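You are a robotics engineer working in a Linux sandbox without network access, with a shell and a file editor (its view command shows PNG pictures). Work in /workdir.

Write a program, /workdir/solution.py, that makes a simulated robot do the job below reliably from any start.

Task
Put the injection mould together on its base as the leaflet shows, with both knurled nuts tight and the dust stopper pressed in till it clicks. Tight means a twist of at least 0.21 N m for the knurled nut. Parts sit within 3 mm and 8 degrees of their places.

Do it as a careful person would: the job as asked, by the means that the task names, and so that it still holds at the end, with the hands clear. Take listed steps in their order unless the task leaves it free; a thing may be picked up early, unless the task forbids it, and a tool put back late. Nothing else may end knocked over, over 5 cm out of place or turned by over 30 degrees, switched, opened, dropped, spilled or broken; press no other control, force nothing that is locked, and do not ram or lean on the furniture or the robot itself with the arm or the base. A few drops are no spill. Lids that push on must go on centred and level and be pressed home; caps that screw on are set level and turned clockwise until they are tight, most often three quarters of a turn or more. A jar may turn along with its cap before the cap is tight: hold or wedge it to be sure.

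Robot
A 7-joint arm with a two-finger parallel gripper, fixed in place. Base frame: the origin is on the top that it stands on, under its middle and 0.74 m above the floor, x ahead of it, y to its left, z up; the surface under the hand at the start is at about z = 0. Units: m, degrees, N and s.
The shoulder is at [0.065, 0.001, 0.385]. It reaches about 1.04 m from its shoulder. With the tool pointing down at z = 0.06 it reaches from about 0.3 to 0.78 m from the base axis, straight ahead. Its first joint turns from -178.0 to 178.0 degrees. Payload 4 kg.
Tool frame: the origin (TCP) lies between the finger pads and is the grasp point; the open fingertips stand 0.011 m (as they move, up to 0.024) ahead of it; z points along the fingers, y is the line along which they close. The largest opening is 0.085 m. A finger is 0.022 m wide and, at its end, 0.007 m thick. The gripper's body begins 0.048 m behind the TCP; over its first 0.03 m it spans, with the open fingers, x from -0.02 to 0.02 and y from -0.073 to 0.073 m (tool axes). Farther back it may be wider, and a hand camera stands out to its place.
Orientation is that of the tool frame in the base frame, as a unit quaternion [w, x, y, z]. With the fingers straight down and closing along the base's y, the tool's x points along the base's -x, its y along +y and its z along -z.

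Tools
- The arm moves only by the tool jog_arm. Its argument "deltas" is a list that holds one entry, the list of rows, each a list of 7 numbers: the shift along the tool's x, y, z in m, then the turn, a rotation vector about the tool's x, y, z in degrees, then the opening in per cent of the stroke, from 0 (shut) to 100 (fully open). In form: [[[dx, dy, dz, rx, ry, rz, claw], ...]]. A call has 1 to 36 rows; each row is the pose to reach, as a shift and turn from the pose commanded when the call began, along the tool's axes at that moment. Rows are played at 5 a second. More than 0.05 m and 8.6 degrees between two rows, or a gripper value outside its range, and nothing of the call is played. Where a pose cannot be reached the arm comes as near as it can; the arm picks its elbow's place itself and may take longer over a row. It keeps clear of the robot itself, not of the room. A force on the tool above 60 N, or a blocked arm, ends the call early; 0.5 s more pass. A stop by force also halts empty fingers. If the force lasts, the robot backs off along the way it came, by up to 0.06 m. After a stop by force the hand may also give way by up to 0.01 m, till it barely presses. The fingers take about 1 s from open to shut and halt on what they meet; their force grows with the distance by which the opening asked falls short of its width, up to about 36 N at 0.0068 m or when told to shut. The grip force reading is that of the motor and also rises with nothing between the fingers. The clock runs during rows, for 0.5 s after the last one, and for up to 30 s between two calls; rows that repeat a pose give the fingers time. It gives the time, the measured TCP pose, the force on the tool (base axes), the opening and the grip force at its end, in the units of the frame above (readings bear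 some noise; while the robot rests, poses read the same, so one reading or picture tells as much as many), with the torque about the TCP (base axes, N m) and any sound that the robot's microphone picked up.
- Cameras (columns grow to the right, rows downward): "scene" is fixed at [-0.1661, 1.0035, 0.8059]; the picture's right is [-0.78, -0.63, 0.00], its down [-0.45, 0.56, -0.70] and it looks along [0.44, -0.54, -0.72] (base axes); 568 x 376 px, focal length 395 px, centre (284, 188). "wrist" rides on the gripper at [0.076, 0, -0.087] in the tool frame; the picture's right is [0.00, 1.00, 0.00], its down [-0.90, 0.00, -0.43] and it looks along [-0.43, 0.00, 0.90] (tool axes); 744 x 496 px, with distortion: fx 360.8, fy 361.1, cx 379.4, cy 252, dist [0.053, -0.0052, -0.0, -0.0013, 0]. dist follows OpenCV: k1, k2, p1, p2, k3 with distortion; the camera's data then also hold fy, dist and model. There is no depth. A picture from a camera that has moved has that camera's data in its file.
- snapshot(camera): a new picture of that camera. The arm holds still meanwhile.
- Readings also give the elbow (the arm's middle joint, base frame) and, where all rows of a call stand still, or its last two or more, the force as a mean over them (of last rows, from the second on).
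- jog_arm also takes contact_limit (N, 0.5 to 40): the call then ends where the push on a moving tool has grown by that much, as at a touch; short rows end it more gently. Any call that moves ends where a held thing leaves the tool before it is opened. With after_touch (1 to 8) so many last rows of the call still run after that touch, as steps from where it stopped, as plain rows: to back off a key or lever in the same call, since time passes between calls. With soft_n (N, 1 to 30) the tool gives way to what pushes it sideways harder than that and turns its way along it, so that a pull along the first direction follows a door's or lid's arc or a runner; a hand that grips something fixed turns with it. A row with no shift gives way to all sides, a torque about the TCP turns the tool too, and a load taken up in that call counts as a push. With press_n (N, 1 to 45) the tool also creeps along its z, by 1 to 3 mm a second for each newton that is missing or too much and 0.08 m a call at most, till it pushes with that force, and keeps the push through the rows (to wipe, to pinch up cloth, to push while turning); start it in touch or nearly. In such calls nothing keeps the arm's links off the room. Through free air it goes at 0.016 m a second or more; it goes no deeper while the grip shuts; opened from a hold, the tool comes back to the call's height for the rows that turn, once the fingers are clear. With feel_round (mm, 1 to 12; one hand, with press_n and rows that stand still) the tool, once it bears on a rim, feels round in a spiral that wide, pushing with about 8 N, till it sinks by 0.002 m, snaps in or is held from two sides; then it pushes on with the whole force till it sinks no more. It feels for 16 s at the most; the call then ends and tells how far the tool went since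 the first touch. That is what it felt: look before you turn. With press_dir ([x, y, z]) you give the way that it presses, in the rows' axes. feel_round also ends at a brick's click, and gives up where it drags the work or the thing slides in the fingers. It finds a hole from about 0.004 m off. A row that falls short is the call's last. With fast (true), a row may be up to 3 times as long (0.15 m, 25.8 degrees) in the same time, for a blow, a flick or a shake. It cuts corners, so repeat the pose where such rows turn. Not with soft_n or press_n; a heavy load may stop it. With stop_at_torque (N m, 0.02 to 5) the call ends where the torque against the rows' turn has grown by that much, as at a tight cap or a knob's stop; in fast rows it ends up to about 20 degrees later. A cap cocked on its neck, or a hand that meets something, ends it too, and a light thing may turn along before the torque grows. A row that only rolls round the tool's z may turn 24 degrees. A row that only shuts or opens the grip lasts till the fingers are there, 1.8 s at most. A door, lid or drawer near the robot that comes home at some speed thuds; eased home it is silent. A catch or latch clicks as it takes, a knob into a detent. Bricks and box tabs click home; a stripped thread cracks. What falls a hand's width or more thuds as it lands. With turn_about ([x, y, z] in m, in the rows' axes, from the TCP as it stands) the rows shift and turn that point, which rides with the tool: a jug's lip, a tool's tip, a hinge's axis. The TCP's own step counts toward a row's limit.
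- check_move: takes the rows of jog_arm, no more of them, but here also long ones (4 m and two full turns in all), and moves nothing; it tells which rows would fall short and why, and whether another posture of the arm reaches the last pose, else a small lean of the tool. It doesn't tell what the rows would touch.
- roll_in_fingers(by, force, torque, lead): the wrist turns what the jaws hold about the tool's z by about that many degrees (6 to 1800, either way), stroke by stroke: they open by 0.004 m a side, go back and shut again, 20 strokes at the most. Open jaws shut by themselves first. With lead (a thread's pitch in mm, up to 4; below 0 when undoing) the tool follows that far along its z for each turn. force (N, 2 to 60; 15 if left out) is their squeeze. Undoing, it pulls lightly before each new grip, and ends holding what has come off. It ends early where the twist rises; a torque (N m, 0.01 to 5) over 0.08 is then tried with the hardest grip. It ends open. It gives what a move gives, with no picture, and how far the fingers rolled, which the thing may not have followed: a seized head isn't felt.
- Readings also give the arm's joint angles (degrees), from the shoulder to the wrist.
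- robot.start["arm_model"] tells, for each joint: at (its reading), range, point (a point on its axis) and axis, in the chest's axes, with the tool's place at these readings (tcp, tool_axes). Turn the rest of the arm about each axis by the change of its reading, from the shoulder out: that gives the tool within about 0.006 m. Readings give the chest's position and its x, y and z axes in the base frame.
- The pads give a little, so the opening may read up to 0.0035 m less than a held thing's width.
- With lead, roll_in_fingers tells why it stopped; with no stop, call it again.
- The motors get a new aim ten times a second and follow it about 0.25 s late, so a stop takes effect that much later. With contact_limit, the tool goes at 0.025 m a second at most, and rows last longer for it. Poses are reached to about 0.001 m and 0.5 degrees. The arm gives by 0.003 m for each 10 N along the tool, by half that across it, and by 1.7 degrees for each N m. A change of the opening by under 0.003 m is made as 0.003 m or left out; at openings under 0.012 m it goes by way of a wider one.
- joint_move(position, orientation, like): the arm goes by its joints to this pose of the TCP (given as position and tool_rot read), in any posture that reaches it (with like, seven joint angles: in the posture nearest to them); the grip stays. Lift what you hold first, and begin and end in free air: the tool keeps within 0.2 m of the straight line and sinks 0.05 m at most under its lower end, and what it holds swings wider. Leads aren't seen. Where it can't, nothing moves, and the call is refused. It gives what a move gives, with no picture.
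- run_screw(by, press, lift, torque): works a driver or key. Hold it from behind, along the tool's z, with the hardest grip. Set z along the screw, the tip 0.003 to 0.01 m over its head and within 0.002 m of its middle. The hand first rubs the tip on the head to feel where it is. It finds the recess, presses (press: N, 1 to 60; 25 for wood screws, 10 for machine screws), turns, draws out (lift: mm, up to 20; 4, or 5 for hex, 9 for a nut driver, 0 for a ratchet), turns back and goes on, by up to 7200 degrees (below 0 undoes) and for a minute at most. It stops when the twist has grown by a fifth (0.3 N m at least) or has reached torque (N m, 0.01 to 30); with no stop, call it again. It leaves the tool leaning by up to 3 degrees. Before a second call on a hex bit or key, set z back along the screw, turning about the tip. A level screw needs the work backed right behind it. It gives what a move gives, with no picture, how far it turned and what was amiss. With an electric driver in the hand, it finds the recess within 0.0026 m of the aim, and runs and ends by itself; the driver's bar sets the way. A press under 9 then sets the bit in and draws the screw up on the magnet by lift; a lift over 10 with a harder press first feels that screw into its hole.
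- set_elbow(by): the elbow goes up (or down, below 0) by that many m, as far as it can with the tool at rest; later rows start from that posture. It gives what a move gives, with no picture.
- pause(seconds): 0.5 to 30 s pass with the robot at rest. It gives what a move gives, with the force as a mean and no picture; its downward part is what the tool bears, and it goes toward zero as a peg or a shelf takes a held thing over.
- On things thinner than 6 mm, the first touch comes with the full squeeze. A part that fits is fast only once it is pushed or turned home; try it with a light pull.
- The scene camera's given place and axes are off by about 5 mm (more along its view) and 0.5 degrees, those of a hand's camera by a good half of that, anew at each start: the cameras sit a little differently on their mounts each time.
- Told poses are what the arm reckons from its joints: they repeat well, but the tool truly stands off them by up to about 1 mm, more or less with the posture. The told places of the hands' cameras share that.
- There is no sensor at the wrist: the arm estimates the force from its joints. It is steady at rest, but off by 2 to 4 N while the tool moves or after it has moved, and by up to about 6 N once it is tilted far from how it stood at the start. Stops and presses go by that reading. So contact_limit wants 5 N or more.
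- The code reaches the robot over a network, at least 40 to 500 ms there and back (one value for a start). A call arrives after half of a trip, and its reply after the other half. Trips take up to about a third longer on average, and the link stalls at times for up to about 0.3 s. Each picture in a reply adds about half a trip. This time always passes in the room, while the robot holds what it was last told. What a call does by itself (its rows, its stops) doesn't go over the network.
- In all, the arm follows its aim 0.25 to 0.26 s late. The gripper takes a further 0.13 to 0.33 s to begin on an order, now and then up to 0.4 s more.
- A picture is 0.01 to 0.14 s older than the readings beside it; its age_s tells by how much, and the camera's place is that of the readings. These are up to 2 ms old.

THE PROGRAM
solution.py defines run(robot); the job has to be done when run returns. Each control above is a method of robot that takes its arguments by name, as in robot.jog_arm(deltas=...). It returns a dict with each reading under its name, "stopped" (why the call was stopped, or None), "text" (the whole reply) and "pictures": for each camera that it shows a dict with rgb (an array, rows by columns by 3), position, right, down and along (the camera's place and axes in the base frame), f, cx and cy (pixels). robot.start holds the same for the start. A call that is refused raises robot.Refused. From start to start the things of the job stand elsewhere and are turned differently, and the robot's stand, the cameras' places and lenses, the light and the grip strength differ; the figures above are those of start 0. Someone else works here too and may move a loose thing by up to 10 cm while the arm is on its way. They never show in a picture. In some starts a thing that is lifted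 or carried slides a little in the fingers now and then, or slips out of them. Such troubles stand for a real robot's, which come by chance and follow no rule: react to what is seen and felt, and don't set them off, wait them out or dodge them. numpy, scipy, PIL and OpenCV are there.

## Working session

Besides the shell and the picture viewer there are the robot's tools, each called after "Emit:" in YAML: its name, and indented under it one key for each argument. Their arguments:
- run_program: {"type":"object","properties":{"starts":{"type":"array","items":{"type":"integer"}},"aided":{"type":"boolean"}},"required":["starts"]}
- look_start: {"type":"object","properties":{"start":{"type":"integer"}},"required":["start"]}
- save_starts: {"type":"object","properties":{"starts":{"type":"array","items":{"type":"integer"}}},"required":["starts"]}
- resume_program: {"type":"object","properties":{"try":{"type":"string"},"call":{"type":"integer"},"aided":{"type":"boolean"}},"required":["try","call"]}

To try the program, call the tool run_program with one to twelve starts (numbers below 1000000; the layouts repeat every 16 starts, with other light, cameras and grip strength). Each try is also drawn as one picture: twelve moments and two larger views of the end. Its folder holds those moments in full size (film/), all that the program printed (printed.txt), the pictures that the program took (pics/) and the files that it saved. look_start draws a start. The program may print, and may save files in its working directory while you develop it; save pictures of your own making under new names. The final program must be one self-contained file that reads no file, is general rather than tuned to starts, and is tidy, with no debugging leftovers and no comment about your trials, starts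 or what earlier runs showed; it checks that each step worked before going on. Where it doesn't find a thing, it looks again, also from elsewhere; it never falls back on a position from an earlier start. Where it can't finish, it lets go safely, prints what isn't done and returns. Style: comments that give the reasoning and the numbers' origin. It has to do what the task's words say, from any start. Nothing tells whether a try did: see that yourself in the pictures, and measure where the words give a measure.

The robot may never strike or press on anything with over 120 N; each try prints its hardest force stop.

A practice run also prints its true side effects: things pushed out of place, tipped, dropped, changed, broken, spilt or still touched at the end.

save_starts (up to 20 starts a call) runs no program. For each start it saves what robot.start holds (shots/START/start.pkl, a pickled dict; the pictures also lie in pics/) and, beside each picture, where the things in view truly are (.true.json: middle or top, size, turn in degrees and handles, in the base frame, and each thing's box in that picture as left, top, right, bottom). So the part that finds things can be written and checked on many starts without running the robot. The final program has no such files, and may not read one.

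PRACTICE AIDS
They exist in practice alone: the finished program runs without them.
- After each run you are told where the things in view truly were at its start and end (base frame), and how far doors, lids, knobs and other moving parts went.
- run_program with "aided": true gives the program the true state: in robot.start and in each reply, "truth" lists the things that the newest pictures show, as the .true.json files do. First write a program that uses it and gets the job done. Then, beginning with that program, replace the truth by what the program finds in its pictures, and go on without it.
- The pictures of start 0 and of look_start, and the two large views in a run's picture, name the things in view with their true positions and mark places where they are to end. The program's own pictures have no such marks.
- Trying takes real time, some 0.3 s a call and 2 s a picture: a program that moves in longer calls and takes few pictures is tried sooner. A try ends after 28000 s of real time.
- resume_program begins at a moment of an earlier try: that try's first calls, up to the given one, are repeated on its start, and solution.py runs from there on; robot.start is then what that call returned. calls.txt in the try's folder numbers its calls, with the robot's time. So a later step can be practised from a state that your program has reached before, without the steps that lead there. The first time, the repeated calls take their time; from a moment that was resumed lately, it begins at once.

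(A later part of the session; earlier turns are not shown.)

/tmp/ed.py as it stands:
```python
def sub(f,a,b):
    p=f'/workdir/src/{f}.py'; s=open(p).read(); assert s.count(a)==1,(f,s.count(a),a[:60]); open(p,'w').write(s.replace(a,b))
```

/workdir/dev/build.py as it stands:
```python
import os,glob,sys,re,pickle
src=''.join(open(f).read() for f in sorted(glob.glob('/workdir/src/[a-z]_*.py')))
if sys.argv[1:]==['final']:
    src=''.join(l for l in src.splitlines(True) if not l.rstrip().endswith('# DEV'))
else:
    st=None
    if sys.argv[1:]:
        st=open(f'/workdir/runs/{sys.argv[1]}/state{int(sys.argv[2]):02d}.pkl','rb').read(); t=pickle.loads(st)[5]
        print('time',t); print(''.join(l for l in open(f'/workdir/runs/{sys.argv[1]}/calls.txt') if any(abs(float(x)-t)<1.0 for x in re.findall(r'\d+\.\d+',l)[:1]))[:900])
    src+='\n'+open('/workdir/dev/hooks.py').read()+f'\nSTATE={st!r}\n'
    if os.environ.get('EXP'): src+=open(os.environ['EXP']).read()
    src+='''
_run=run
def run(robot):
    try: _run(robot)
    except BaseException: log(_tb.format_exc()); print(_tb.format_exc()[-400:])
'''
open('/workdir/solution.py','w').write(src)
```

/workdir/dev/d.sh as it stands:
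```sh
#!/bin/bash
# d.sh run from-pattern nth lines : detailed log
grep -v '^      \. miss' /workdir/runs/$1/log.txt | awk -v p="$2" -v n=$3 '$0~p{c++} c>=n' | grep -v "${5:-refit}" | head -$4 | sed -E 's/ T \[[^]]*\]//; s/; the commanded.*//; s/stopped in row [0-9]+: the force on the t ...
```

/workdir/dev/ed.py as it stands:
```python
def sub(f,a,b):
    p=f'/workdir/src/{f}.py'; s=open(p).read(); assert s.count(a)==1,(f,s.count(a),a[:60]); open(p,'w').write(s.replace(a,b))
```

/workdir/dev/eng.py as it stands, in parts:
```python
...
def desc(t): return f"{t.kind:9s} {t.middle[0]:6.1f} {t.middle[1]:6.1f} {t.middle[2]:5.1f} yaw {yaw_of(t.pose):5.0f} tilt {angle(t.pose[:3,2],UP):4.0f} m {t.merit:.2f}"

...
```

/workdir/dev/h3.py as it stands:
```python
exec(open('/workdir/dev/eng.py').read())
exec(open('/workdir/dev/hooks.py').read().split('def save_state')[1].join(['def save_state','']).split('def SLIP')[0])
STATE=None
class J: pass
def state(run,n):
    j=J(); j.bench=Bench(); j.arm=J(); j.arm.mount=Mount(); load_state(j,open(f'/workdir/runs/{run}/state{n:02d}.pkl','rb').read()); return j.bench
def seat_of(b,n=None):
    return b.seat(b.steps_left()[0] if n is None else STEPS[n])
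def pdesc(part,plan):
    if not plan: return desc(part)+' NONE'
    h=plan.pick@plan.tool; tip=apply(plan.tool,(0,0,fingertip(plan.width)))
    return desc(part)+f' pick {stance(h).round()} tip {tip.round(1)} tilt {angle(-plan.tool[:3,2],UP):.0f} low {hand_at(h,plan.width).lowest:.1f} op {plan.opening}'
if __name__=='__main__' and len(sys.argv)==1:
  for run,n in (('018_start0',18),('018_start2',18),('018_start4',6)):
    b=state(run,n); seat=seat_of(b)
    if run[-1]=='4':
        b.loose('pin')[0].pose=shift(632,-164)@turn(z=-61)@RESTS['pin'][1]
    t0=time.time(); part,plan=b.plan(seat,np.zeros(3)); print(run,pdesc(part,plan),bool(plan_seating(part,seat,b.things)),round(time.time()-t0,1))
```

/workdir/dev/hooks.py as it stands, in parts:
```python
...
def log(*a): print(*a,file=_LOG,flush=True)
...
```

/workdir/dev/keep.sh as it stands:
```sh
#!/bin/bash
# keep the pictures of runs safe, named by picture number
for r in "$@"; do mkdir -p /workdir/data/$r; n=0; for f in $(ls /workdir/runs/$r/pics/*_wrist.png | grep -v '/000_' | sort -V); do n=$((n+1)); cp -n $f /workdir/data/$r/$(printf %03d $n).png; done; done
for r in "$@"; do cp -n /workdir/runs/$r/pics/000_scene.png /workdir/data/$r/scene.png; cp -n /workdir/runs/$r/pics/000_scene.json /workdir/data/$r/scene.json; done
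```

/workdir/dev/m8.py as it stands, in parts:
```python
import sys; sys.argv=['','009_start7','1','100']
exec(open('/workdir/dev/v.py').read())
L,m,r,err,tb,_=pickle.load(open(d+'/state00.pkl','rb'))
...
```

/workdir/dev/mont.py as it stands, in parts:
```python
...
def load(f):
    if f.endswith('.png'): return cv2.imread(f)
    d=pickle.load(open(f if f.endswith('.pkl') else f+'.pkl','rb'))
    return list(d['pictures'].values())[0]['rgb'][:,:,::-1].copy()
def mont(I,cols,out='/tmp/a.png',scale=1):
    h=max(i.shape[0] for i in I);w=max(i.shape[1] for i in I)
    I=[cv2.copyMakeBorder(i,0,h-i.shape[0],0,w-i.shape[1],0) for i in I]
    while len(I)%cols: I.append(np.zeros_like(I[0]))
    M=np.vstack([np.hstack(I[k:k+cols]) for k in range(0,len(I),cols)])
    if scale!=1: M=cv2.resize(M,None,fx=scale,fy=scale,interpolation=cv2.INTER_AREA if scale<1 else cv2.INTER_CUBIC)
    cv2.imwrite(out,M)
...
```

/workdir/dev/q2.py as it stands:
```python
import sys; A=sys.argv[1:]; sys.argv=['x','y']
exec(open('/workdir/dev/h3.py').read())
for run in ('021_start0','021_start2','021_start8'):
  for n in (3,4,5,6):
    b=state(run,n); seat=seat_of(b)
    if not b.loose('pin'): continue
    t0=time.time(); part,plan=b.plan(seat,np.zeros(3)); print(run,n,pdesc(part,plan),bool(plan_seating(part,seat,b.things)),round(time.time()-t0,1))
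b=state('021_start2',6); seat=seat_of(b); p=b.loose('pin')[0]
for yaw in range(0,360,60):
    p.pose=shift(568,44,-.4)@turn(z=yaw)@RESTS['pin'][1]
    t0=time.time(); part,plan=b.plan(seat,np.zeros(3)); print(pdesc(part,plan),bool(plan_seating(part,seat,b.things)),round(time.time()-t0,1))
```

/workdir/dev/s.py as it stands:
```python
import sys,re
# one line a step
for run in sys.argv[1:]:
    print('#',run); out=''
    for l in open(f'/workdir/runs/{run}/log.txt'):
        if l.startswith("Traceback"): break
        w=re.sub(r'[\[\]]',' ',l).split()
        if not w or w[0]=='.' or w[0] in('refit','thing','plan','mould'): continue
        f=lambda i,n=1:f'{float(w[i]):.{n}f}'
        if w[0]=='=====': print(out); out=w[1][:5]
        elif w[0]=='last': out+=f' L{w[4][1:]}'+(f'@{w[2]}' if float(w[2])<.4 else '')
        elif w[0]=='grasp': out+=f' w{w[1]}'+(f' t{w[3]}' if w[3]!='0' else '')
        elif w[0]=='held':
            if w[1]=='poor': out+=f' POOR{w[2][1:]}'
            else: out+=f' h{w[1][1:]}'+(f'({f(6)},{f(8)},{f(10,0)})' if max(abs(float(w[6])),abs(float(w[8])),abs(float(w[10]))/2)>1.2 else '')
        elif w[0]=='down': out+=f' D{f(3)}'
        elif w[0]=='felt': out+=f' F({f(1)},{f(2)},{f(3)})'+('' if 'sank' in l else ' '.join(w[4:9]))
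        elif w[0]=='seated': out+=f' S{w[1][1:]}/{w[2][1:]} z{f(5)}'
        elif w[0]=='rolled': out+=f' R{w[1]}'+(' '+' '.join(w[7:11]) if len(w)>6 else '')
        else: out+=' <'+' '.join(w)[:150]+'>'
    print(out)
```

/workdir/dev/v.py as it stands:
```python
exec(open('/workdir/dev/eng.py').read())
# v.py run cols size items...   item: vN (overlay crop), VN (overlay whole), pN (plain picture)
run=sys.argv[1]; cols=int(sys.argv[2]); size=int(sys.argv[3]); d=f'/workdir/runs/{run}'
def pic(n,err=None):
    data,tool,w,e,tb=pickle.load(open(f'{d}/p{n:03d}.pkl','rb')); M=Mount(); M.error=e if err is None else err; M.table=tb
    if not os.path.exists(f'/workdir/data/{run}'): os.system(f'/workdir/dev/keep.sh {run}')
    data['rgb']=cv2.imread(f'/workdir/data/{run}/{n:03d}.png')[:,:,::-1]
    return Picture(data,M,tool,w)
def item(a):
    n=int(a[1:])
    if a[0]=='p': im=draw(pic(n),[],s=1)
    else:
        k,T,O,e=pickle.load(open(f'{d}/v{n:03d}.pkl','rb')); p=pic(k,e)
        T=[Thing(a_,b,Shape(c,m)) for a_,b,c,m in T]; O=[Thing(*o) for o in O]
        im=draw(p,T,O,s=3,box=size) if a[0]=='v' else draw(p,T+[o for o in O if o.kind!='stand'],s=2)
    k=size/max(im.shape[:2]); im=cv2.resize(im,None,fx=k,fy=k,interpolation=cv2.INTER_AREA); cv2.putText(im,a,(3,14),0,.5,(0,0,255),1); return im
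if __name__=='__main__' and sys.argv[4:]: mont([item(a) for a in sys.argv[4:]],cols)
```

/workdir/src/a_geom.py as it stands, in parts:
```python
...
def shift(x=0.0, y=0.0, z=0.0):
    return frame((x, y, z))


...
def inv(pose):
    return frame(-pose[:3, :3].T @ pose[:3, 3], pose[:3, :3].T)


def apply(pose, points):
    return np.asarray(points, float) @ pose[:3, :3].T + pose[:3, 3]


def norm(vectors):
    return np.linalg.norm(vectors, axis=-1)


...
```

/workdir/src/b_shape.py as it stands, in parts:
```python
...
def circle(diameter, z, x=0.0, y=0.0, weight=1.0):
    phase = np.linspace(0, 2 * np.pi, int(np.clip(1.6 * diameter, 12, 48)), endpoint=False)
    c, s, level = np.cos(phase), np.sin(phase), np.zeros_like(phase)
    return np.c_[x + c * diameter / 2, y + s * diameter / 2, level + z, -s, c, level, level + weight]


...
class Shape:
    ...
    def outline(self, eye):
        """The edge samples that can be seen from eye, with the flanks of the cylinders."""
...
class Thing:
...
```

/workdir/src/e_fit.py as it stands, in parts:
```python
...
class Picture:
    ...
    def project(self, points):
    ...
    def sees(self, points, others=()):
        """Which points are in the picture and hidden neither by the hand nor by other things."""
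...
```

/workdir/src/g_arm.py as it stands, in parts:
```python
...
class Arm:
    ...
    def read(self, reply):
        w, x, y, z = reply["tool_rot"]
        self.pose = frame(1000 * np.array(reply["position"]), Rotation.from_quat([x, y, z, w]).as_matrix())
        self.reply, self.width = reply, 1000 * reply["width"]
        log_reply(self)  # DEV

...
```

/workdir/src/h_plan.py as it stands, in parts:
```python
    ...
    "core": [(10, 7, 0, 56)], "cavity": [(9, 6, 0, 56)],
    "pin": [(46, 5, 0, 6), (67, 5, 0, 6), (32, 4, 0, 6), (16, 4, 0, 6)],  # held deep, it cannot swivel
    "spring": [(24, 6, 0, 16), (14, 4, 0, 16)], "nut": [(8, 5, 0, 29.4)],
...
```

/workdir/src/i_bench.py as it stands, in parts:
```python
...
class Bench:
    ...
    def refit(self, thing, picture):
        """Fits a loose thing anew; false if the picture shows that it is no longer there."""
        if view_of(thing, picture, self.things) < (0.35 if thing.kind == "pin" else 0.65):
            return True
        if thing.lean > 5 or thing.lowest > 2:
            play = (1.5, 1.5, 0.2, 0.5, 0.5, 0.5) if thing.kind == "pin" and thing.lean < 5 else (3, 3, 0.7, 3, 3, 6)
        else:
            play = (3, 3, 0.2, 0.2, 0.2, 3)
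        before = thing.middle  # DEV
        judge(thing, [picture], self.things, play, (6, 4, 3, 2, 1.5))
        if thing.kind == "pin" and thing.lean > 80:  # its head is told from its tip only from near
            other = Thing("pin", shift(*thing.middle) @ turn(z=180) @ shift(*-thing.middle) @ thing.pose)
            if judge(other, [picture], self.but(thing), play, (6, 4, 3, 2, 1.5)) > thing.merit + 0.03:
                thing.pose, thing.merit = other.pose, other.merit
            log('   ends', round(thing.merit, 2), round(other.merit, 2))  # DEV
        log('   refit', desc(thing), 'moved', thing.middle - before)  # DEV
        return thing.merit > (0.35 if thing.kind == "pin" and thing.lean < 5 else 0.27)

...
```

```bash
cd /workdir && python - <<'EOF'
exec(open('/workdir/dev/ed.py').read())
sub('h_plan','"pin": [(46, 5, 0, 6), (67, 5, 0, 6), (32, 4, 0, 6), (16, 4, 0, 6)],  # held deep, it cannot swivel','"pin": [(46, 5, 0, 6), (54, 5, 0, 6), (30, 4, 0, 6), (16, 4, 0, 6), (67, 5, 0, 6)],  # by its top it swivels')
sub('i_bench','''        log('   refit', desc(thing), 'moved',''','''        if thing.lean > 5 and thing.lowest < 1:
            thing.pose = shift(z=-thing.lowest) @ thing.pose
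        log('   refit', desc(thing), 'moved',''')
EOF
python dev/q2.py && python dev/build.py
```

```text
021_start0 3 pin        364.9  257.1  48.1 yaw  -107 tilt    0 m 0.63 pick [399.  40. 385.   0.   0.  19.   3.] tip [ 0. -0. 41.] tilt 0 low 51.0 op 18 True 0.1
021_start0 4 pin        364.4  257.2  48.1 yaw  -107 tilt    0 m 0.69 pick [401.  40. 385.   0.   0.  19.   3.] tip [ 2.5 -0.  41. ] tilt 0 low 51.0 op 18 True 9.7
021_start0 5 pin        364.3  257.2  48.1 yaw  -107 tilt    0 m 0.67 pick [399.  40. 385.   0.   0.  19.   3.] tip [ 0. -0. 41.] tilt 0 low 51.0 op 18 True 0.3
021_start0 6 pin        364.2  257.2  48.1 yaw  -107 tilt    0 m 0.60 pick [396.  40. 385.   0.   0.  19.   3.] tip [-2.5 -0.  41. ] tilt 0 low 51.0 op 18 True 8.6
021_start2 3 pin        333.5 -145.4  48.1 yaw  -128 tilt    0 m 0.60 pick [309. -28. 385.   0.   0.   5.  35.] tip [ 0. -0. 41.] tilt 0 low 51.1 op 18 True 0.2
021_start2 4 pin        333.5 -145.4  48.1 yaw  -128 tilt    0 m 0.60 pick [311. -28. 385.   0.   0.   5.  34.] tip [ 2.5 -0.  41. ] tilt 0 low 51.1 op 18 True 12.5
021_start2 5 pin        333.1 -145.7  48.1 yaw  -128 tilt    0 m 0.68 pick [309. -28. 385.   0.   0.   5.  35.] tip [ 0. -0. 41.] tilt 0 low 51.1 op 18 True 0.4
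021_start2 6 pin        333.0 -145.8  48.1 yaw  -128 tilt    0 m 0.62 pick [306. -28. 385.   0.   0.   5.   5.] tip [-2.5 -0.  41. ] tilt 0 low 51.1 op 18 True 7.4
021_start8 3 pin        672.1 -106.6  48.5 yaw   -20 tilt    0 m 0.63 pick [621. -10. 386.  -0.   0.  52.   5.] tip [ 0. -0. 41.] tilt 0 low 51.4 op 18 True 0.2
021_start8 4 pin        596.9  -80.0  48.6 yaw   -20 tilt    0 m 0.61 pick [540.  -9. 386.   0.   0.  39.   4.] tip [-2.5 -0.  41. ] tilt 0 low 51.6 op 18 True 2.2
021_start8 5 pin        709.6 -120.7  48.6 yaw   -20 tilt    0 m 0.50 pick [661. -10. 386.  -0.   0.  60.   6.] tip [ 0. -0. 41.] tilt 0 low 51.6 op 18 True 0.1
pin        568.0   44.0   4.4 yaw   180 tilt   93 m 0.62 pick [519.   5. 337.   0.   0.  34.  -5.] tip [ 2. -0. 30.] tilt 90 low 2.3 op 18 False 14.3
pin        568.0   44.0   4.4 yaw  -120 tilt   93 m 0.62 pick [ 647.   20.  263.   -4.   25.   80. -147.] tip [ 3.6 -0.  22. ] tilt 53 low 1.7 op 18 True 1.2
pin        568.0   44.0   4.4 yaw   -60 tilt   93 m 0.62 pick [506.   6. 337.  -3.   0.  28. -64.] tip [-2. -0. 30.] tilt 90 low 2.3 op 18 False 14.7
pin        568.0   44.0   4.4 yaw    -0 tilt   93 m 0.62 pick [310.   8. 263.  -4.  -4. -53.  -7.] tip [ 3.6 -0.  22. ] tilt 53 low 1.7 op 18 True 0.3
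pin        568.0   44.0   4.4 yaw    60 tilt   93 m 0.62 pick [428. -18. 263.   4.  89. -35. -14.] tip [ 3.6 -0.  22. ] tilt 53 low 1.7 op 18 True 0.3
pin        568.0   44.0   4.4 yaw   120 tilt   93 m 0.62 pick [622. -12. 263.   4. -29.  73. 145.] tip [ 3.6 -0.  22. ] tilt 53 low 1.7 op 18 True 1.0
```

Emit:
run_program:
  starts: [8,2]

```text
start 8: the program ran to its end; ended at 1907 s after 696 calls; force stops 0; side effects: none; picture: runs/022_start8/film.png
truly, at the start (base frame, m): ejector plate middle [0.413, 0.161, 0.006], turned 11.0 degrees; retainer plate middle [0.521, 0.001, 0.005], turned 46.0 degrees; core plate middle [0.216, -0.158, 0.01], turned -57.0 degrees; cavity plate middle [0.266, 0.123, 0.009], turned -25.0 degrees; ejector pin middle [0.597, -0.08, 0.048], turned -20.0 degrees; ejector pin middle [0.634, -0.094, 0.048], turned -20.0 degrees; ejector pin middle [0.672, -0.107, 0.048], turned -20.0 degrees; ejector pin middle [0.71, -0.121, 0.048], turned -20.0 degrees; spacer block middle [0.157, 0.305, 0.026], turned 146.0 degrees; return spring middle [0.587, 0.104, 0.015], turned 63.0 degrees; core insert middle [0.445, 0.061, 0.01], turned 160.0 degrees; spacer block middle [0.383, 0.373, 0.026], turned 58.0 degrees; return spring middle [0.62, -0.216, 0.015], turned -155.0 degrees; core insert middle [0.452, -0.371, 0.01], turned -12.0 degrees; sprue bush middle [0.589, -0.011, 0.017], turned 172.0 degrees; locating ring middle [0.45, -0.269, 0.006], turned 22.0 degrees
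truly, at the end (base frame, m): ejector plate middle [0.432, -0.1, 0.026], turned -45.0 degrees; retainer plate middle [0.433, -0.1, 0.037], turned -45.0 degrees; core plate middle [0.431, -0.1, 0.082], turned -45.0 degrees; cavity plate middle [0.432, -0.099, 0.101], turned -45.0 degrees; spacer block middle [0.382, -0.05, 0.046], turned -45.0 degrees; spacer block middle [0.482, -0.149, 0.046], turned -45.0 degrees; sprue bush middle [0.433, -0.099, 0.109], turned 156.0 degrees; locating ring middle [0.432, -0.099, 0.116], turned 33.0 degrees; knurled nut middle [0.383, -0.05, 0.118], turned 144.0 degrees; knurled nut middle [0.482, -0.149, 0.118], turned -126.0 degrees; dust stopper middle [0.433, -0.099, 0.129], turned 52.0 degrees; pin block middle [0.7, -0.117, 0.012], turned -20.0 degrees; leaflet middle [0.712, 0.166, 0.133], turned -44.0 degrees
Trying again: the insert slipped from the fingers.
Trying again: the insert is no longer there.
The mould is together, both nuts are tight and the stopper has clicked in.

start 2: the program ran to its end; ended at 959 s after 241 calls; force stops 0; side effects: none; picture: runs/022_start2/film.png
truly, at the start (base frame, m): ejector plate middle [0.849, 0.207, 0.006], turned 91.0 degrees; retainer plate middle [0.464, 0.301, 0.005], turned 127.0 degrees; core plate middle [0.541, 0.388, 0.01], turned 154.0 degrees; cavity plate middle [0.684, 0.209, 0.009], turned -133.0 degrees; ejector pin middle [0.408, -0.052, 0.048], turned -128.0 degrees; ejector pin middle [0.383, -0.083, 0.048], turned -128.0 degrees; ejector pin middle [0.358, -0.114, 0.048], turned -128.0 degrees; ejector pin middle [0.333, -0.146, 0.048], turned -128.0 degrees; spacer block middle [0.674, 0.416, 0.026], turned 137.0 degrees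; return spring middle [0.59, 0.13, 0.015], turned -173.0 degrees; core insert middle [0.246, -0.024, 0.01], turned -44.0 degrees; spacer block middle [0.582, 0.022, 0.026], turned -109.0 degrees; return spring middle [0.54, -0.115, 0.015], turned 92.0 degrees; core insert middle [0.312, 0.017, 0.01], turned -62.0 degrees; sprue bush middle [0.48, -0.178, 0.017], turned 58.0 degrees; locating ring middle [0.405, -0.324, 0.006], turned -18.0 degrees
truly, at the end (base frame, m): ejector plate middle [0.844, 0.14, 0.006], turned 112.0 degrees; retainer plate middle [0.464, 0.301, 0.005], turned 127.0 degrees; core plate middle [0.541, 0.388, 0.01], turned 154.0 degrees; cavity plate middle [0.684, 0.209, 0.009], turned -133.0 degrees; ejector pin middle [0.408, -0.052, 0.048], turned -128.0 degrees; ejector pin middle [0.383, -0.083, 0.048], turned -128.0 degrees; ejector pin middle [0.358, -0.114, 0.048], turned -128.0 degrees; ejector pin middle [0.333, -0.146, 0.048], turned -128.0 degrees; spacer block middle [0.516, 0.183, 0.046], turned 45.0 degrees; return spring middle [0.59, 0.13, 0.015], turned -173.0 degrees; core insert middle [0.246, -0.024, 0.01], turned -44.0 degrees; spacer block middle [0.417, 0.084, 0.046], turned -135.0 degrees; return spring middle [0.54, -0.115, 0.015], turned 92.0 degrees; core insert middle [0.312, 0.017, 0.01], turned -62.0 degrees; sprue bush middle [0.48, -0.178, 0.017], turned 58.0 degrees; locating ring middle [0.405, -0.324, 0.006], turned -18.0 degrees
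Trying again: there is no way to take hold of the ejector.
Trying again: there is no way to take hold of the ejector.
Trying again: there is no way to take hold of the ejector.
Trying again: there is no way to take hold of the ejector.
Trying again: there is no way to take hold of the ejector.
Trying again: there is no way to take hold of the ejector.
Trying again: there is no way to take hold of the ejector.
Trying again: there is no way to take hold of the ejector.
Trying again: there is no way to take hold of the ejector.
Trying again: there is no way to take hold of the ejector.
Stopped: the ejector could not be put in. Not done: ejector, pin, pin, pin, pin, retainer, spring, spring, core, insert, insert, cavity, nut, nut, bush, ring, stopper.
```

```bash
cd /workdir && python dev/s.py 022_start8 022_start2 | cut -c1-700; dev/keep.sh 022_start8 022_start2; dev/d.sh 022_start2 '===== ejector' 1 30 'picture'; grep 'refit standing' runs/022_start8/log.txt | awk '{print $NF}' | tr '\n' ' '
```

```text
# 022_start8
 <hole pin 709.9 -120.3 48.8 yaw -20 tilt 0 m 0.61> <hole pin 672.3 -106.7 48.6 yaw -20 tilt 0 m 0.61> <calibrated 0.78 0.75 0.72 0.79 0.68 0.56>
space L.65 w56.1 h.66 h.75 h.68 D-1.0 S.55/.93 z-0.6
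space L.71 w56.1 h.71 h.74 h.73 D0.0 S.77/.9 z-0.3
eject L.78 w56.1 h.75 h.74 h.74 D-0.3 S.8/.77 z-0.3
pin <hole pin 596.7 -80.0 48.4 yaw -20 tilt 0 m 0.65> <hole pin 634.3 -93.6 48.4 yaw -20 tilt 0 m 0.44> L.53 w5.9 POOR.63 h.63 h.66 h.69 D0.6 S.54/.57 z0.1
pin L.61 w5.9 POOR.62 h.62 POOR.61 h.61 POOR.57 h.57 D0.3 S.67/.57 z0.3
pin L.55 w5.9 h.65 POOR.64 h.64 POOR.61 h.61 D0.3 S.46/.57 z-0.4
pin L.5 w5.9 POOR.63 h.63 POOR.56 h.56 POOR.56 h.56 D0.2 S.69/.57 z0.3
retai L.82 w56.1 h.83 h.7 h.7 D0.1 S.75/.54 z-0.8
sprin L.68 w16.1 h.8 h.66 h.66 D-0.5 S.69/.62 z0.5
sprin L.69 w14.7 h.79 POOR.63 h.63 POOR.63 h.63 D0.1 S.74/.92 z0.6
core L.69 w56.1 t8 h.66 POOR.14 h.69(0.9,6.6,-1) h.69 D0.5 S.75/.97 z0.6
inser L.59 w34.8 h.66 <!! trouble the insert slipped from the fingers 455.2 -39.5 144. 700.2> <search insert 454. -39. 118. pictures to 86> <searched 'insert 451.7 -370.8 9.9 yaw 168 tilt 0 m 0.71', 'insert 452.6 28.1 9.9 yaw 170 tilt 0 m 0.71'> L.66 w35.2 h.67 h.75 h.78 D9.1 F(-1.1,-0.0,-1.1) POOR.64 h.64 S.77/.71 z1.0
inser <!! trouble the insert is no longer there 451.6 -371.4 106.6 801.2> <search insert 452. -370. 10. pictures to 98> <searched 'insert 533.5 -347.9 9.9 yaw 160 tilt 0 m 0.66'> L.64 w34.8 h.68 h.71 h.75 D9.3 F(-1.2,0.2,-0.9) h.69 S.74/.71 z0.8
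cavit L.75 w56.1 t8 h.78 h.8 h.81 D0.3 S.78/.98 z0.1
nut L.59 w29.7 POOR.6 h.6 POOR.62 h.62 POOR.61 h.61 D7.1 <started 6.1 6.1> S.63/.0 z5.8 R2.8 R1.0 R-0.8 the twist at the R-0.8 the twist at the S.67/.62 z-1.3
nut L.55 w29.3 POOR.62 h.62 h.67 h.65 D8.5 <started 5.2 5.2> S.67/.0 z5.6 R1.9 R-0.4 R-0.3 the twist at the R-0.4 the twist at the S.72/.62 z-1.1
bush L.76 w25.5 h.68 h.66 h.69 D0.4 S.79/.81 z0.9
ring L.76 w51.3 h.73 h.77 h.78 D0.3 S.83/.0 z0.6
stopp L.3 w20.0 POOR.29 h.29 POOR.25 h.25 <set down 0.1 stopper 453.0 -275.4 10.1 yaw -30 tilt 0 m 0.25> <search stopper 453. -275. 10. pictures to 144> <searched 'stopper 452.5 -271.3 8.8 yaw 169 tilt 45 m 0.60'> L.48 w19.6 t30 POOR.41 h.7(-2.1,4.3,-3) POOR.63 h.63 POOR.62 h.62 D4.0 S.35/.88 z2.5 <search stopper 432. -99. 132. pictures to 153> <stray stopper 430.3 -98.5 131.9 yaw 154 tilt 30 m 0.70 False> <searched 'stopper 430.3 -98.5 131.9 yaw 154 tilt 30 m 0.70'> L.66 w19.6 t16 POOR.54 h.69(-2.2,2.9,-1) POOR.6 h.6 POOR.57 h.72(-2.4,3.5,3) D1.9 S.31/.88 z1.4 <search stopper 432. -100. 130. pictures to 162> <stray stopper 439.8 -101.9 134.6 yaw 154 tilt 2 m 0.69 False> <searched 'stopper 4
# 022_start2
 <hole pin 407.9 -51.4 47.8 yaw -128 tilt 0 m 0.63> <hole pin 333.4 -145.6 48.0 yaw -128 tilt 0 m 0.60> <hole pin 383.1 -82.9 47.9 yaw -128 tilt 0 m 0.59> <hole pin 358.2 -114.3 48.3 yaw -128 tilt 0 m 0.58> <calibrated 0.88 0.86 0.81 0.63 0.88 0.78>
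space L.89 w56.0 h.9 h.87 h.88 D0.1 S.83/.93 z-0.0
space L.81 w56.0 t30 h.84 h.73(-1.4,-0.2,0) h.75 D0.3 S.71/.94 z0.1
eject <hooked 60.36 2.12 8.22> <search ejector 849. 207. 6. pictures to 30> <searched 'ejector 875.3 146.6 6.0 yaw 94 tilt 0 m 0.87'> <hooked 8.09 -0.28 3.23> <search ejector 875. 147. 6. pictures to 34> <stray ejector 843.9 140.2 5.8 yaw -68 tilt 0 m 0.86 False> <searched 'ejector 843.9 140.2 5.8 yaw -68 tilt 0 m 0.86'> <!! trouble there is no way to take hold of the ejector 795.4 132. 189.8 302.0> <search ejector 844. 140. 6. pictures to 38> <stray ejector 843.8 140.4 6.6 yaw -68 tilt 0 m 0.84 False> <searched 'ejector 843.8 140.4 6.6 yaw -68 tilt 0 m 0.84'> <!! trouble there is no way to take hold of the ejector 796.2 131. 191.6 374.1> <search ejector 844. 140. 7. pictures to 42> <stray e
===== ejector (0, 0, 20)
 . t 152.7 p [545.2 212.7 138.4] F [1.1, 2.4, -0.4] w 85.1 g 0.1 q [ 36 69 24 47 -11 94 26] 
 plan ejector 849.1 206.6 6.0 yaw 91 tilt 0 m 0.85 None
 . t 163.4 p [801.3 194.1 190.4] F [0.1, -0.5, 1.6] w 85.1 g 0.0 q [ 22 66 25 40 -26 63 10] 
 . t 164.7 p [801.2 194.2 189.8] F [0.6, -0.3, 1.9] w 85.1 g 0.1 q [ 19 65 16 40 -17 62 7] out of reach, approached as far as the arm can: row 1
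 refit cavity 683.5 208.8 9.1 yaw 47 tilt 0 m 0.89 moved [-0.16 -0.62 0.04]
 refit ejector 848.9 206.7 6.0 yaw 91 tilt 0 m 0.88 moved [-0.14 0.1 -0.01]
 . view 15
 plan ejector 848.9 206.7 6.0 yaw 91 tilt 0 m 0.88 None
 . t 175.2 p [891.9 170.5 99.7] F [0.1, -0.4, 1.7] w 85.1 g 0.1 q [ 17 81 21 24 -17 53 -9] 
 . t 177.7 p [892.1 170.9 100. ] F [0.0, -0.1, 1.9] w 0.0 g 22.7 q [ 17 80 21 24 -17 52 -9] 
 . t 182.2 p [893.2 171.4 38. ] F [-0.5, -0.3, 1.9] w 0.0 g 23.3 q [ 17 86 20 22 -17 48 -10] STOP
 hooked [60.36 2.12 8.22]
 . t 184.6 p [893.1 170.8 107.8] F [0.2, 0.4, 0.9] w 0.0 g 22.9 q [ 17 80 20 25 -16 52 -9] 
 . t 187.1 p [893.1 170.9 107.6] F [0.1, 0.5, 0.9] w 85.1 g 0.1 q [ 17 80 20 25 -16 52 -9] 
 . t 188.7 p [800.9 194.7 186.4] F [0.2, 0.5, 2.1] w 85.1 g 0.1 q [ 19 65 15 40 -15 61 6] 
 . t 192.8 p [801.4 194.2 185.6] F [-0.1, 1.0, 0.8] w 85.1 g 0.1 q [ 13 65 -6 39 6 61 108] 
 . t 198.3 p [801.3 194.2 185.4] F [0.7, -0.5, 0.9] w 85.1 g 0.1 q [ 21 66 22 40 -23 62 -42] 
 . t 200.8 p [801.3 194.2 185.7] F [1.5, 0.4, 0.7] w 85.1 g 0.2 q [ 24 66 32 41 -33 63 -97] 
 . t 202.0 p [801.9 194.1 186.3] F [1.0, -0.1, 2.0] w 85.1 g 0.2 q [ 22 66 26 40 -28 62 -99] out of reach, approached as far as the arm can: row 1
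 refit cavity 683.7 208.7 9.1 yaw 47 tilt 0 m 0.89 moved [ 0.15 -0.06 0.02]
 refit cavity 683.6 208.8 9.1 yaw 47 tilt 0 m 0.90 moved [-0.07 0.08 0.03]
 searched ['ejector 875.3 146.6 6.0 yaw 94 tilt 0 m 0.87']
 . t 204.0 p [801.7 194.1 185.9] F [1.1, -0.1, 1.9] w 85.1 g 0.0 q [ 22 66 26 40 -28 62 -99] 
 plan ejector 875.3 146.6 6.0 yaw 94 tilt 0 m 0.87 None
 . t 213.4 p [801.6 194.1 185.9] F [1.0, -0.2, 1.8] w 85.1 g 0.0 q [ 22 66 26 40 -28 62 -99] out of reach, approached as far as the arm can: row 1
 . t 217.4 p [826.5 138. 189.3] F [1.8, 0.5, 1.3] w 85.1 g 0.0 q [ 12 68 10 32 -10 66 3] 
 refit ejector 875.4 146.6 6.0 yaw 94 tilt 0 m 0.88 moved [ 0.02 0.04 -0.02]
 . view 16
0.62 0.53 0.69 0.68 0.69 0.59 0.59 0.53 0.57 0.53 
```

```bash
cd /workdir && python dev/s.py 022_start8 | tail -1 | cut -c600-3000; python dev/v.py 022_start2 3 600 p29 p32 p34
```

```text
 pictures to 162> <stray stopper 439.8 -101.9 134.6 yaw 154 tilt 2 m 0.69 False> <searched 'stopper 439.8 -101.9 134.6 yaw 154 tilt 2 m 0.69'> L.73 w19.6 t1 POOR.49 h.76(-1.7,1.8,5) h.7 h.71 D-0.5 S.69/.88 z0.7 <pressed True -1.5 -9.9, 3.5, 45.7> S.73/.45 z-0.9
```

View /tmp/a.png

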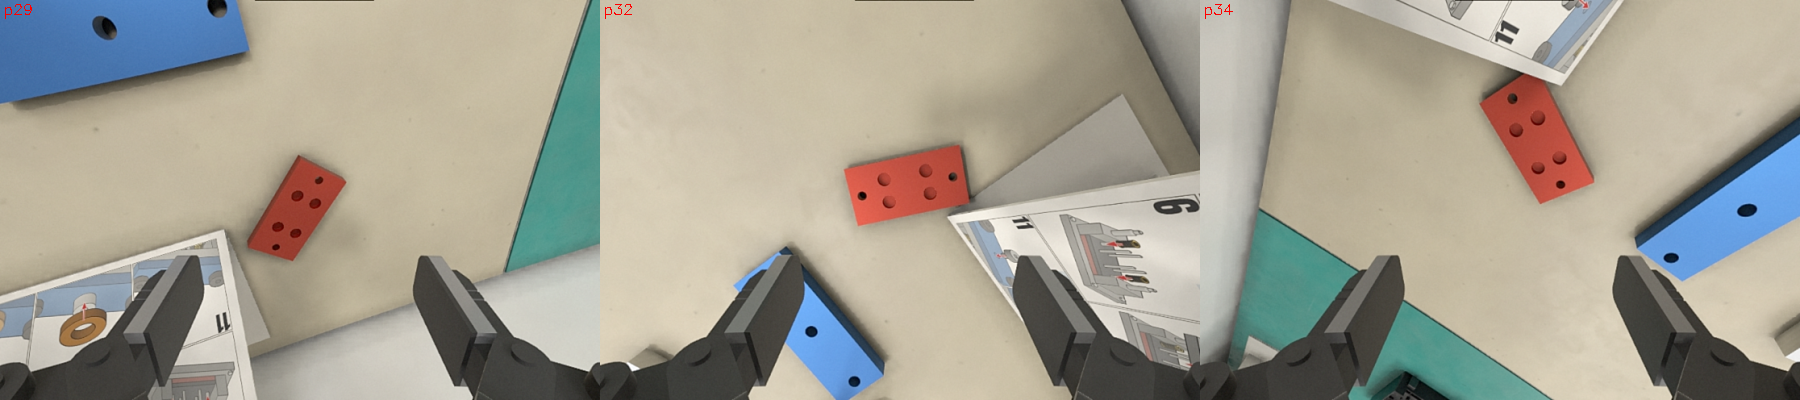

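```bash
cd /workdir && dev/d.sh 022_start8 'searched.*stopper' 1 200 'refit\| \. t \|picture' | grep -v '^ mould' | head -50
```

```text
 searched ['stopper 452.5 -271.3 8.8 yaw 169 tilt 45 m 0.60']
 plan stopper 452.5 -271.3 8.8 yaw 169 tilt 45 m 0.60 (array([325.9 , -46.86, 299.1 , 4. , 26.02, -32.82, 11.56]), 19.7, 31.7)
 . view 137
 plan stopper 451.9 -271.3 9.6 yaw 168 tilt 45 m 0.67 (array([325.87, -46.07, 301.7 , 4. , 24.1 , -32.15, 11.31]), 19.7, 31.7)
 last look 1.0 0 0.48
 grasp 19.6 tilt 30
 held poor 0.41
 held 0.7 [ 0.23 0.01 42.83] moved [-2.15 0.01 4.31] [ 0. -3.38 -0. ]
 . view 138
 held poor 0.63
 held 0.63 [ 0.54 0.4 42.85] moved [0.31 0.39 0.02] [ 0.01 -0.31 -0. ]
 . view 139
 . view 140
 held poor 0.62
 held 0.62 [ 0.66 0.3 42.86] moved [ 0.12 -0.1 0.01] [-0. -0.26 0. ]
 . view 141
 . view 142
 down [0. 0.12 4.05] False
 . view 143
 seated 0.35 0.88 [-0.22 -0.01 2.52]
 stray stopper 430.3 -98.5 131.9 yaw 154 tilt 30 m 0.70 False
 searched ['stopper 430.3 -98.5 131.9 yaw 154 tilt 30 m 0.70']
 plan stopper 430.3 -98.5 131.9 yaw 154 tilt 30 m 0.70 (array([295.15, -14.13, 458.16, -0.85, 0. , 3.45, -3.16]), 19.7, 31.7)
 . view 144
 plan stopper 430.5 -98.4 131.9 yaw 155 tilt 31 m 0.56 (array([291.24, -14.46, 457.06, -0.46, 0. , 2.03, -1.65]), 19.7, 31.7)
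 last look 0.82 0 0.66
 grasp 19.6 tilt 16
 held poor 0.54
 held 0.69 [ 2.3 0.25 40.8 ] moved [-2.21 0.25 2.85] [-0. -0.77 0. ]
 . view 145
 held poor 0.6
 held 0.6 [ 2.03 0.31 40.79] moved [-0.28 0.06 -0.01] [-0. -0.16 0. ]
 . view 146
 . view 147
 held poor 0.57
 held 0.72 [-0.32 0.22 44.3 ] moved [-2.35 -0.09 3.51] [-0.01 3.27 0.01]
 . view 148
 . view 149
 down [ 0.08 -0.28 1.89] False
 . view 150
 seated 0.31 0.88 [-0.08 0.1 1.38]
 stray stopper 439.8 -101.9 134.6 yaw 154 tilt 2 m 0.69 False
 searched ['stopper 439.8 -101.9 134.6 yaw 154 tilt 2 m 0.69']
 plan stopper 439.8 -101.9 134.6 yaw 154 tilt 2 m 0.69 (array([381.43, -15.77, 469.03, 1. , 0. , 28.04, 4.62]), 19.7, 31.7)
 . view 151
 plan stopper 439.4 -102.0 134.6 yaw 154 tilt 1 m 0.67 (array([387.24, -15.77, 469.14, 0.99, 0. , 29.75, 4.66]), 19.7, 31.7)
 last look 0.88 0 0.73
 grasp 19.6 tilt 1
 held poor 0.49
 held 0.76 [-1.27 -0.19 36.94] moved [-1.7 -0.19 1.81] [-0.01 4.56 0. ]
```

```bash
cd /workdir && python dev/v.py 022_start8 6 300 v137 v138 v141 v143 v144 v145 v146 v148 v150 v151 v152 v153
```

```text
(no output)
```

View /tmp/a.png

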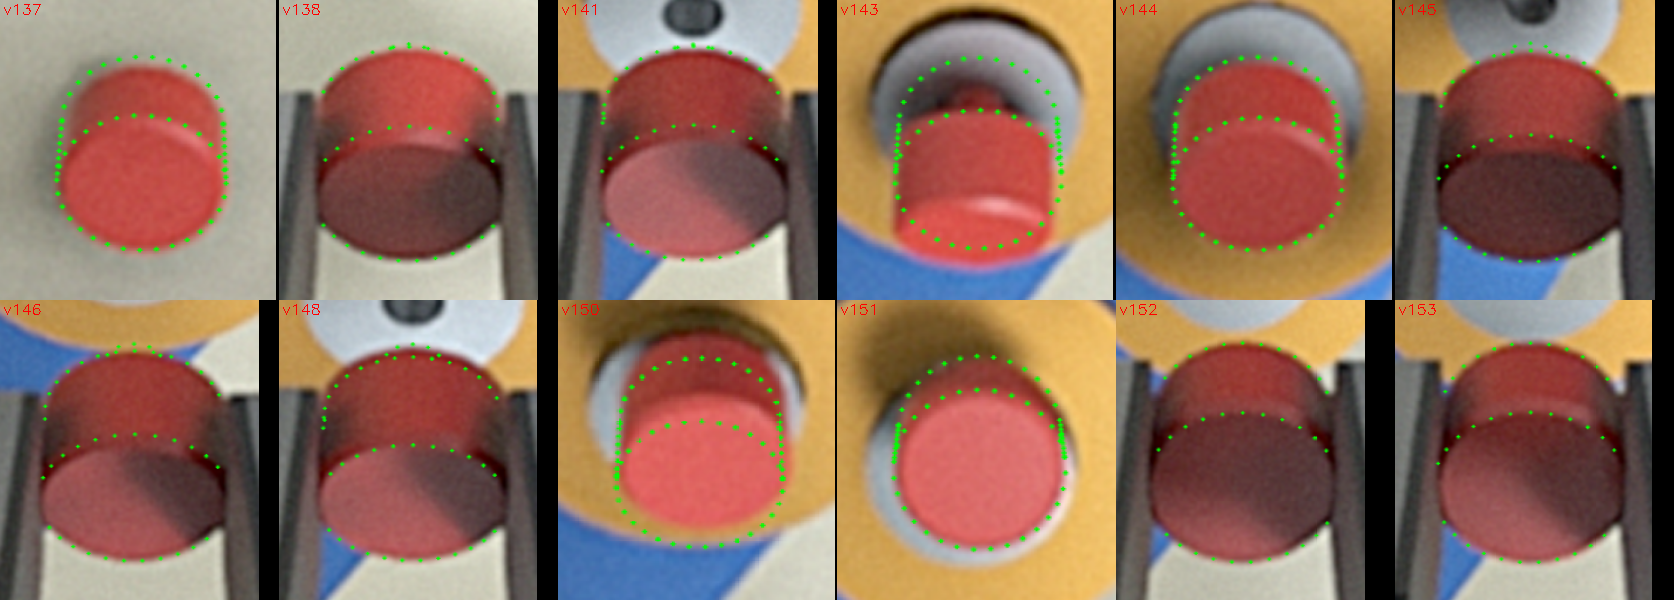

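```bash
cd /workdir && grep -n -A60 '===== stopper' runs/021_start0/log.txt | grep -v '\. t \|miss' | grep 'picture\|view\|plan\|grasp' | cut -c1-70 | head -30; cat > dev/z1.py <<'EOF'
import sys; A=sys.argv[1:]; sys.argv=['v',A[0],'1','1']
exec(open('/workdir/dev/v.py').read())
ims=[]
for a in A[1:]:
    k,T,O,e=pickle.load(open(f'{d}/v{int(a):03d}.pkl','rb')); p=pic(k,e); t=Thing(*T[0][:2]); c=p.project(t.middle); r=t.shape.radius*1.1*p.focal[0]/norm(p.eye-t.middle)
    raw=cv2.imread(f'/workdir/data/{run}/{k:03d}.png'); s=200/r
    im=cv2.warpAffine(raw,np.array([[s,0,200-s*c[0]],[0,s,200-s*c[1]]]),(400,400),flags=cv2.INTER_CUBIC); im=(255*(im/255)**.7).astype(np.uint8)
    e_=t.shape.outline(apply(inv(t.pose),p.eye)); P=apply(t.pose,e_[:,:3])
    for u in p.project(P[p.sees(P)])[::2]: cv2.circle(im,tuple(((u-c)*s+200).round().astype(int)),1,(0,255,0),-1)
    cv2.putText(im,a,(3,14),0,.5,(255,0,0),1); ims.append(im)
mont(ims,4)
EOF
grep -A400 '===== stopper' runs/021_start0/log.txt | grep '\. view' | tr -d '\n' | tr -s ' '
```

```text
1406- plan stopper   205.6  298.5  10.0 yaw   60 tilt  88 m 0.61 (arra
1411-      . picture 147
1413-      . view 144
1414- plan stopper   205.7  297.9   9.9 yaw   61 tilt  88 m 0.60 (arra
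1420-      . picture 148
1424-   grasp 22.8 tilt 9
1429-      . picture 149
1432-      . view 145
1435-      . picture 150
1438-      . view 146
1453- plan stopper    60.3  359.4   9.9 yaw   27 tilt  90 m 0.63 (arra
1459-      . picture 151
1461-      . view 147
1462- plan stopper    60.4  360.6   9.9 yaw   -4 tilt  90 m 0.70 (arra
 . view 144 . view 145 . view 146 . view 147 . view 148 . view 149 . view 150 . view 151 . view 152 . view 153 . view 154 . view 155 . view 156 . view 157 . view 158 . view 159
```

```bash
cd /workdir && python dev/z1.py 021_start0 144 147 148 149 150 152 153 157
```

```text
(no output)
```

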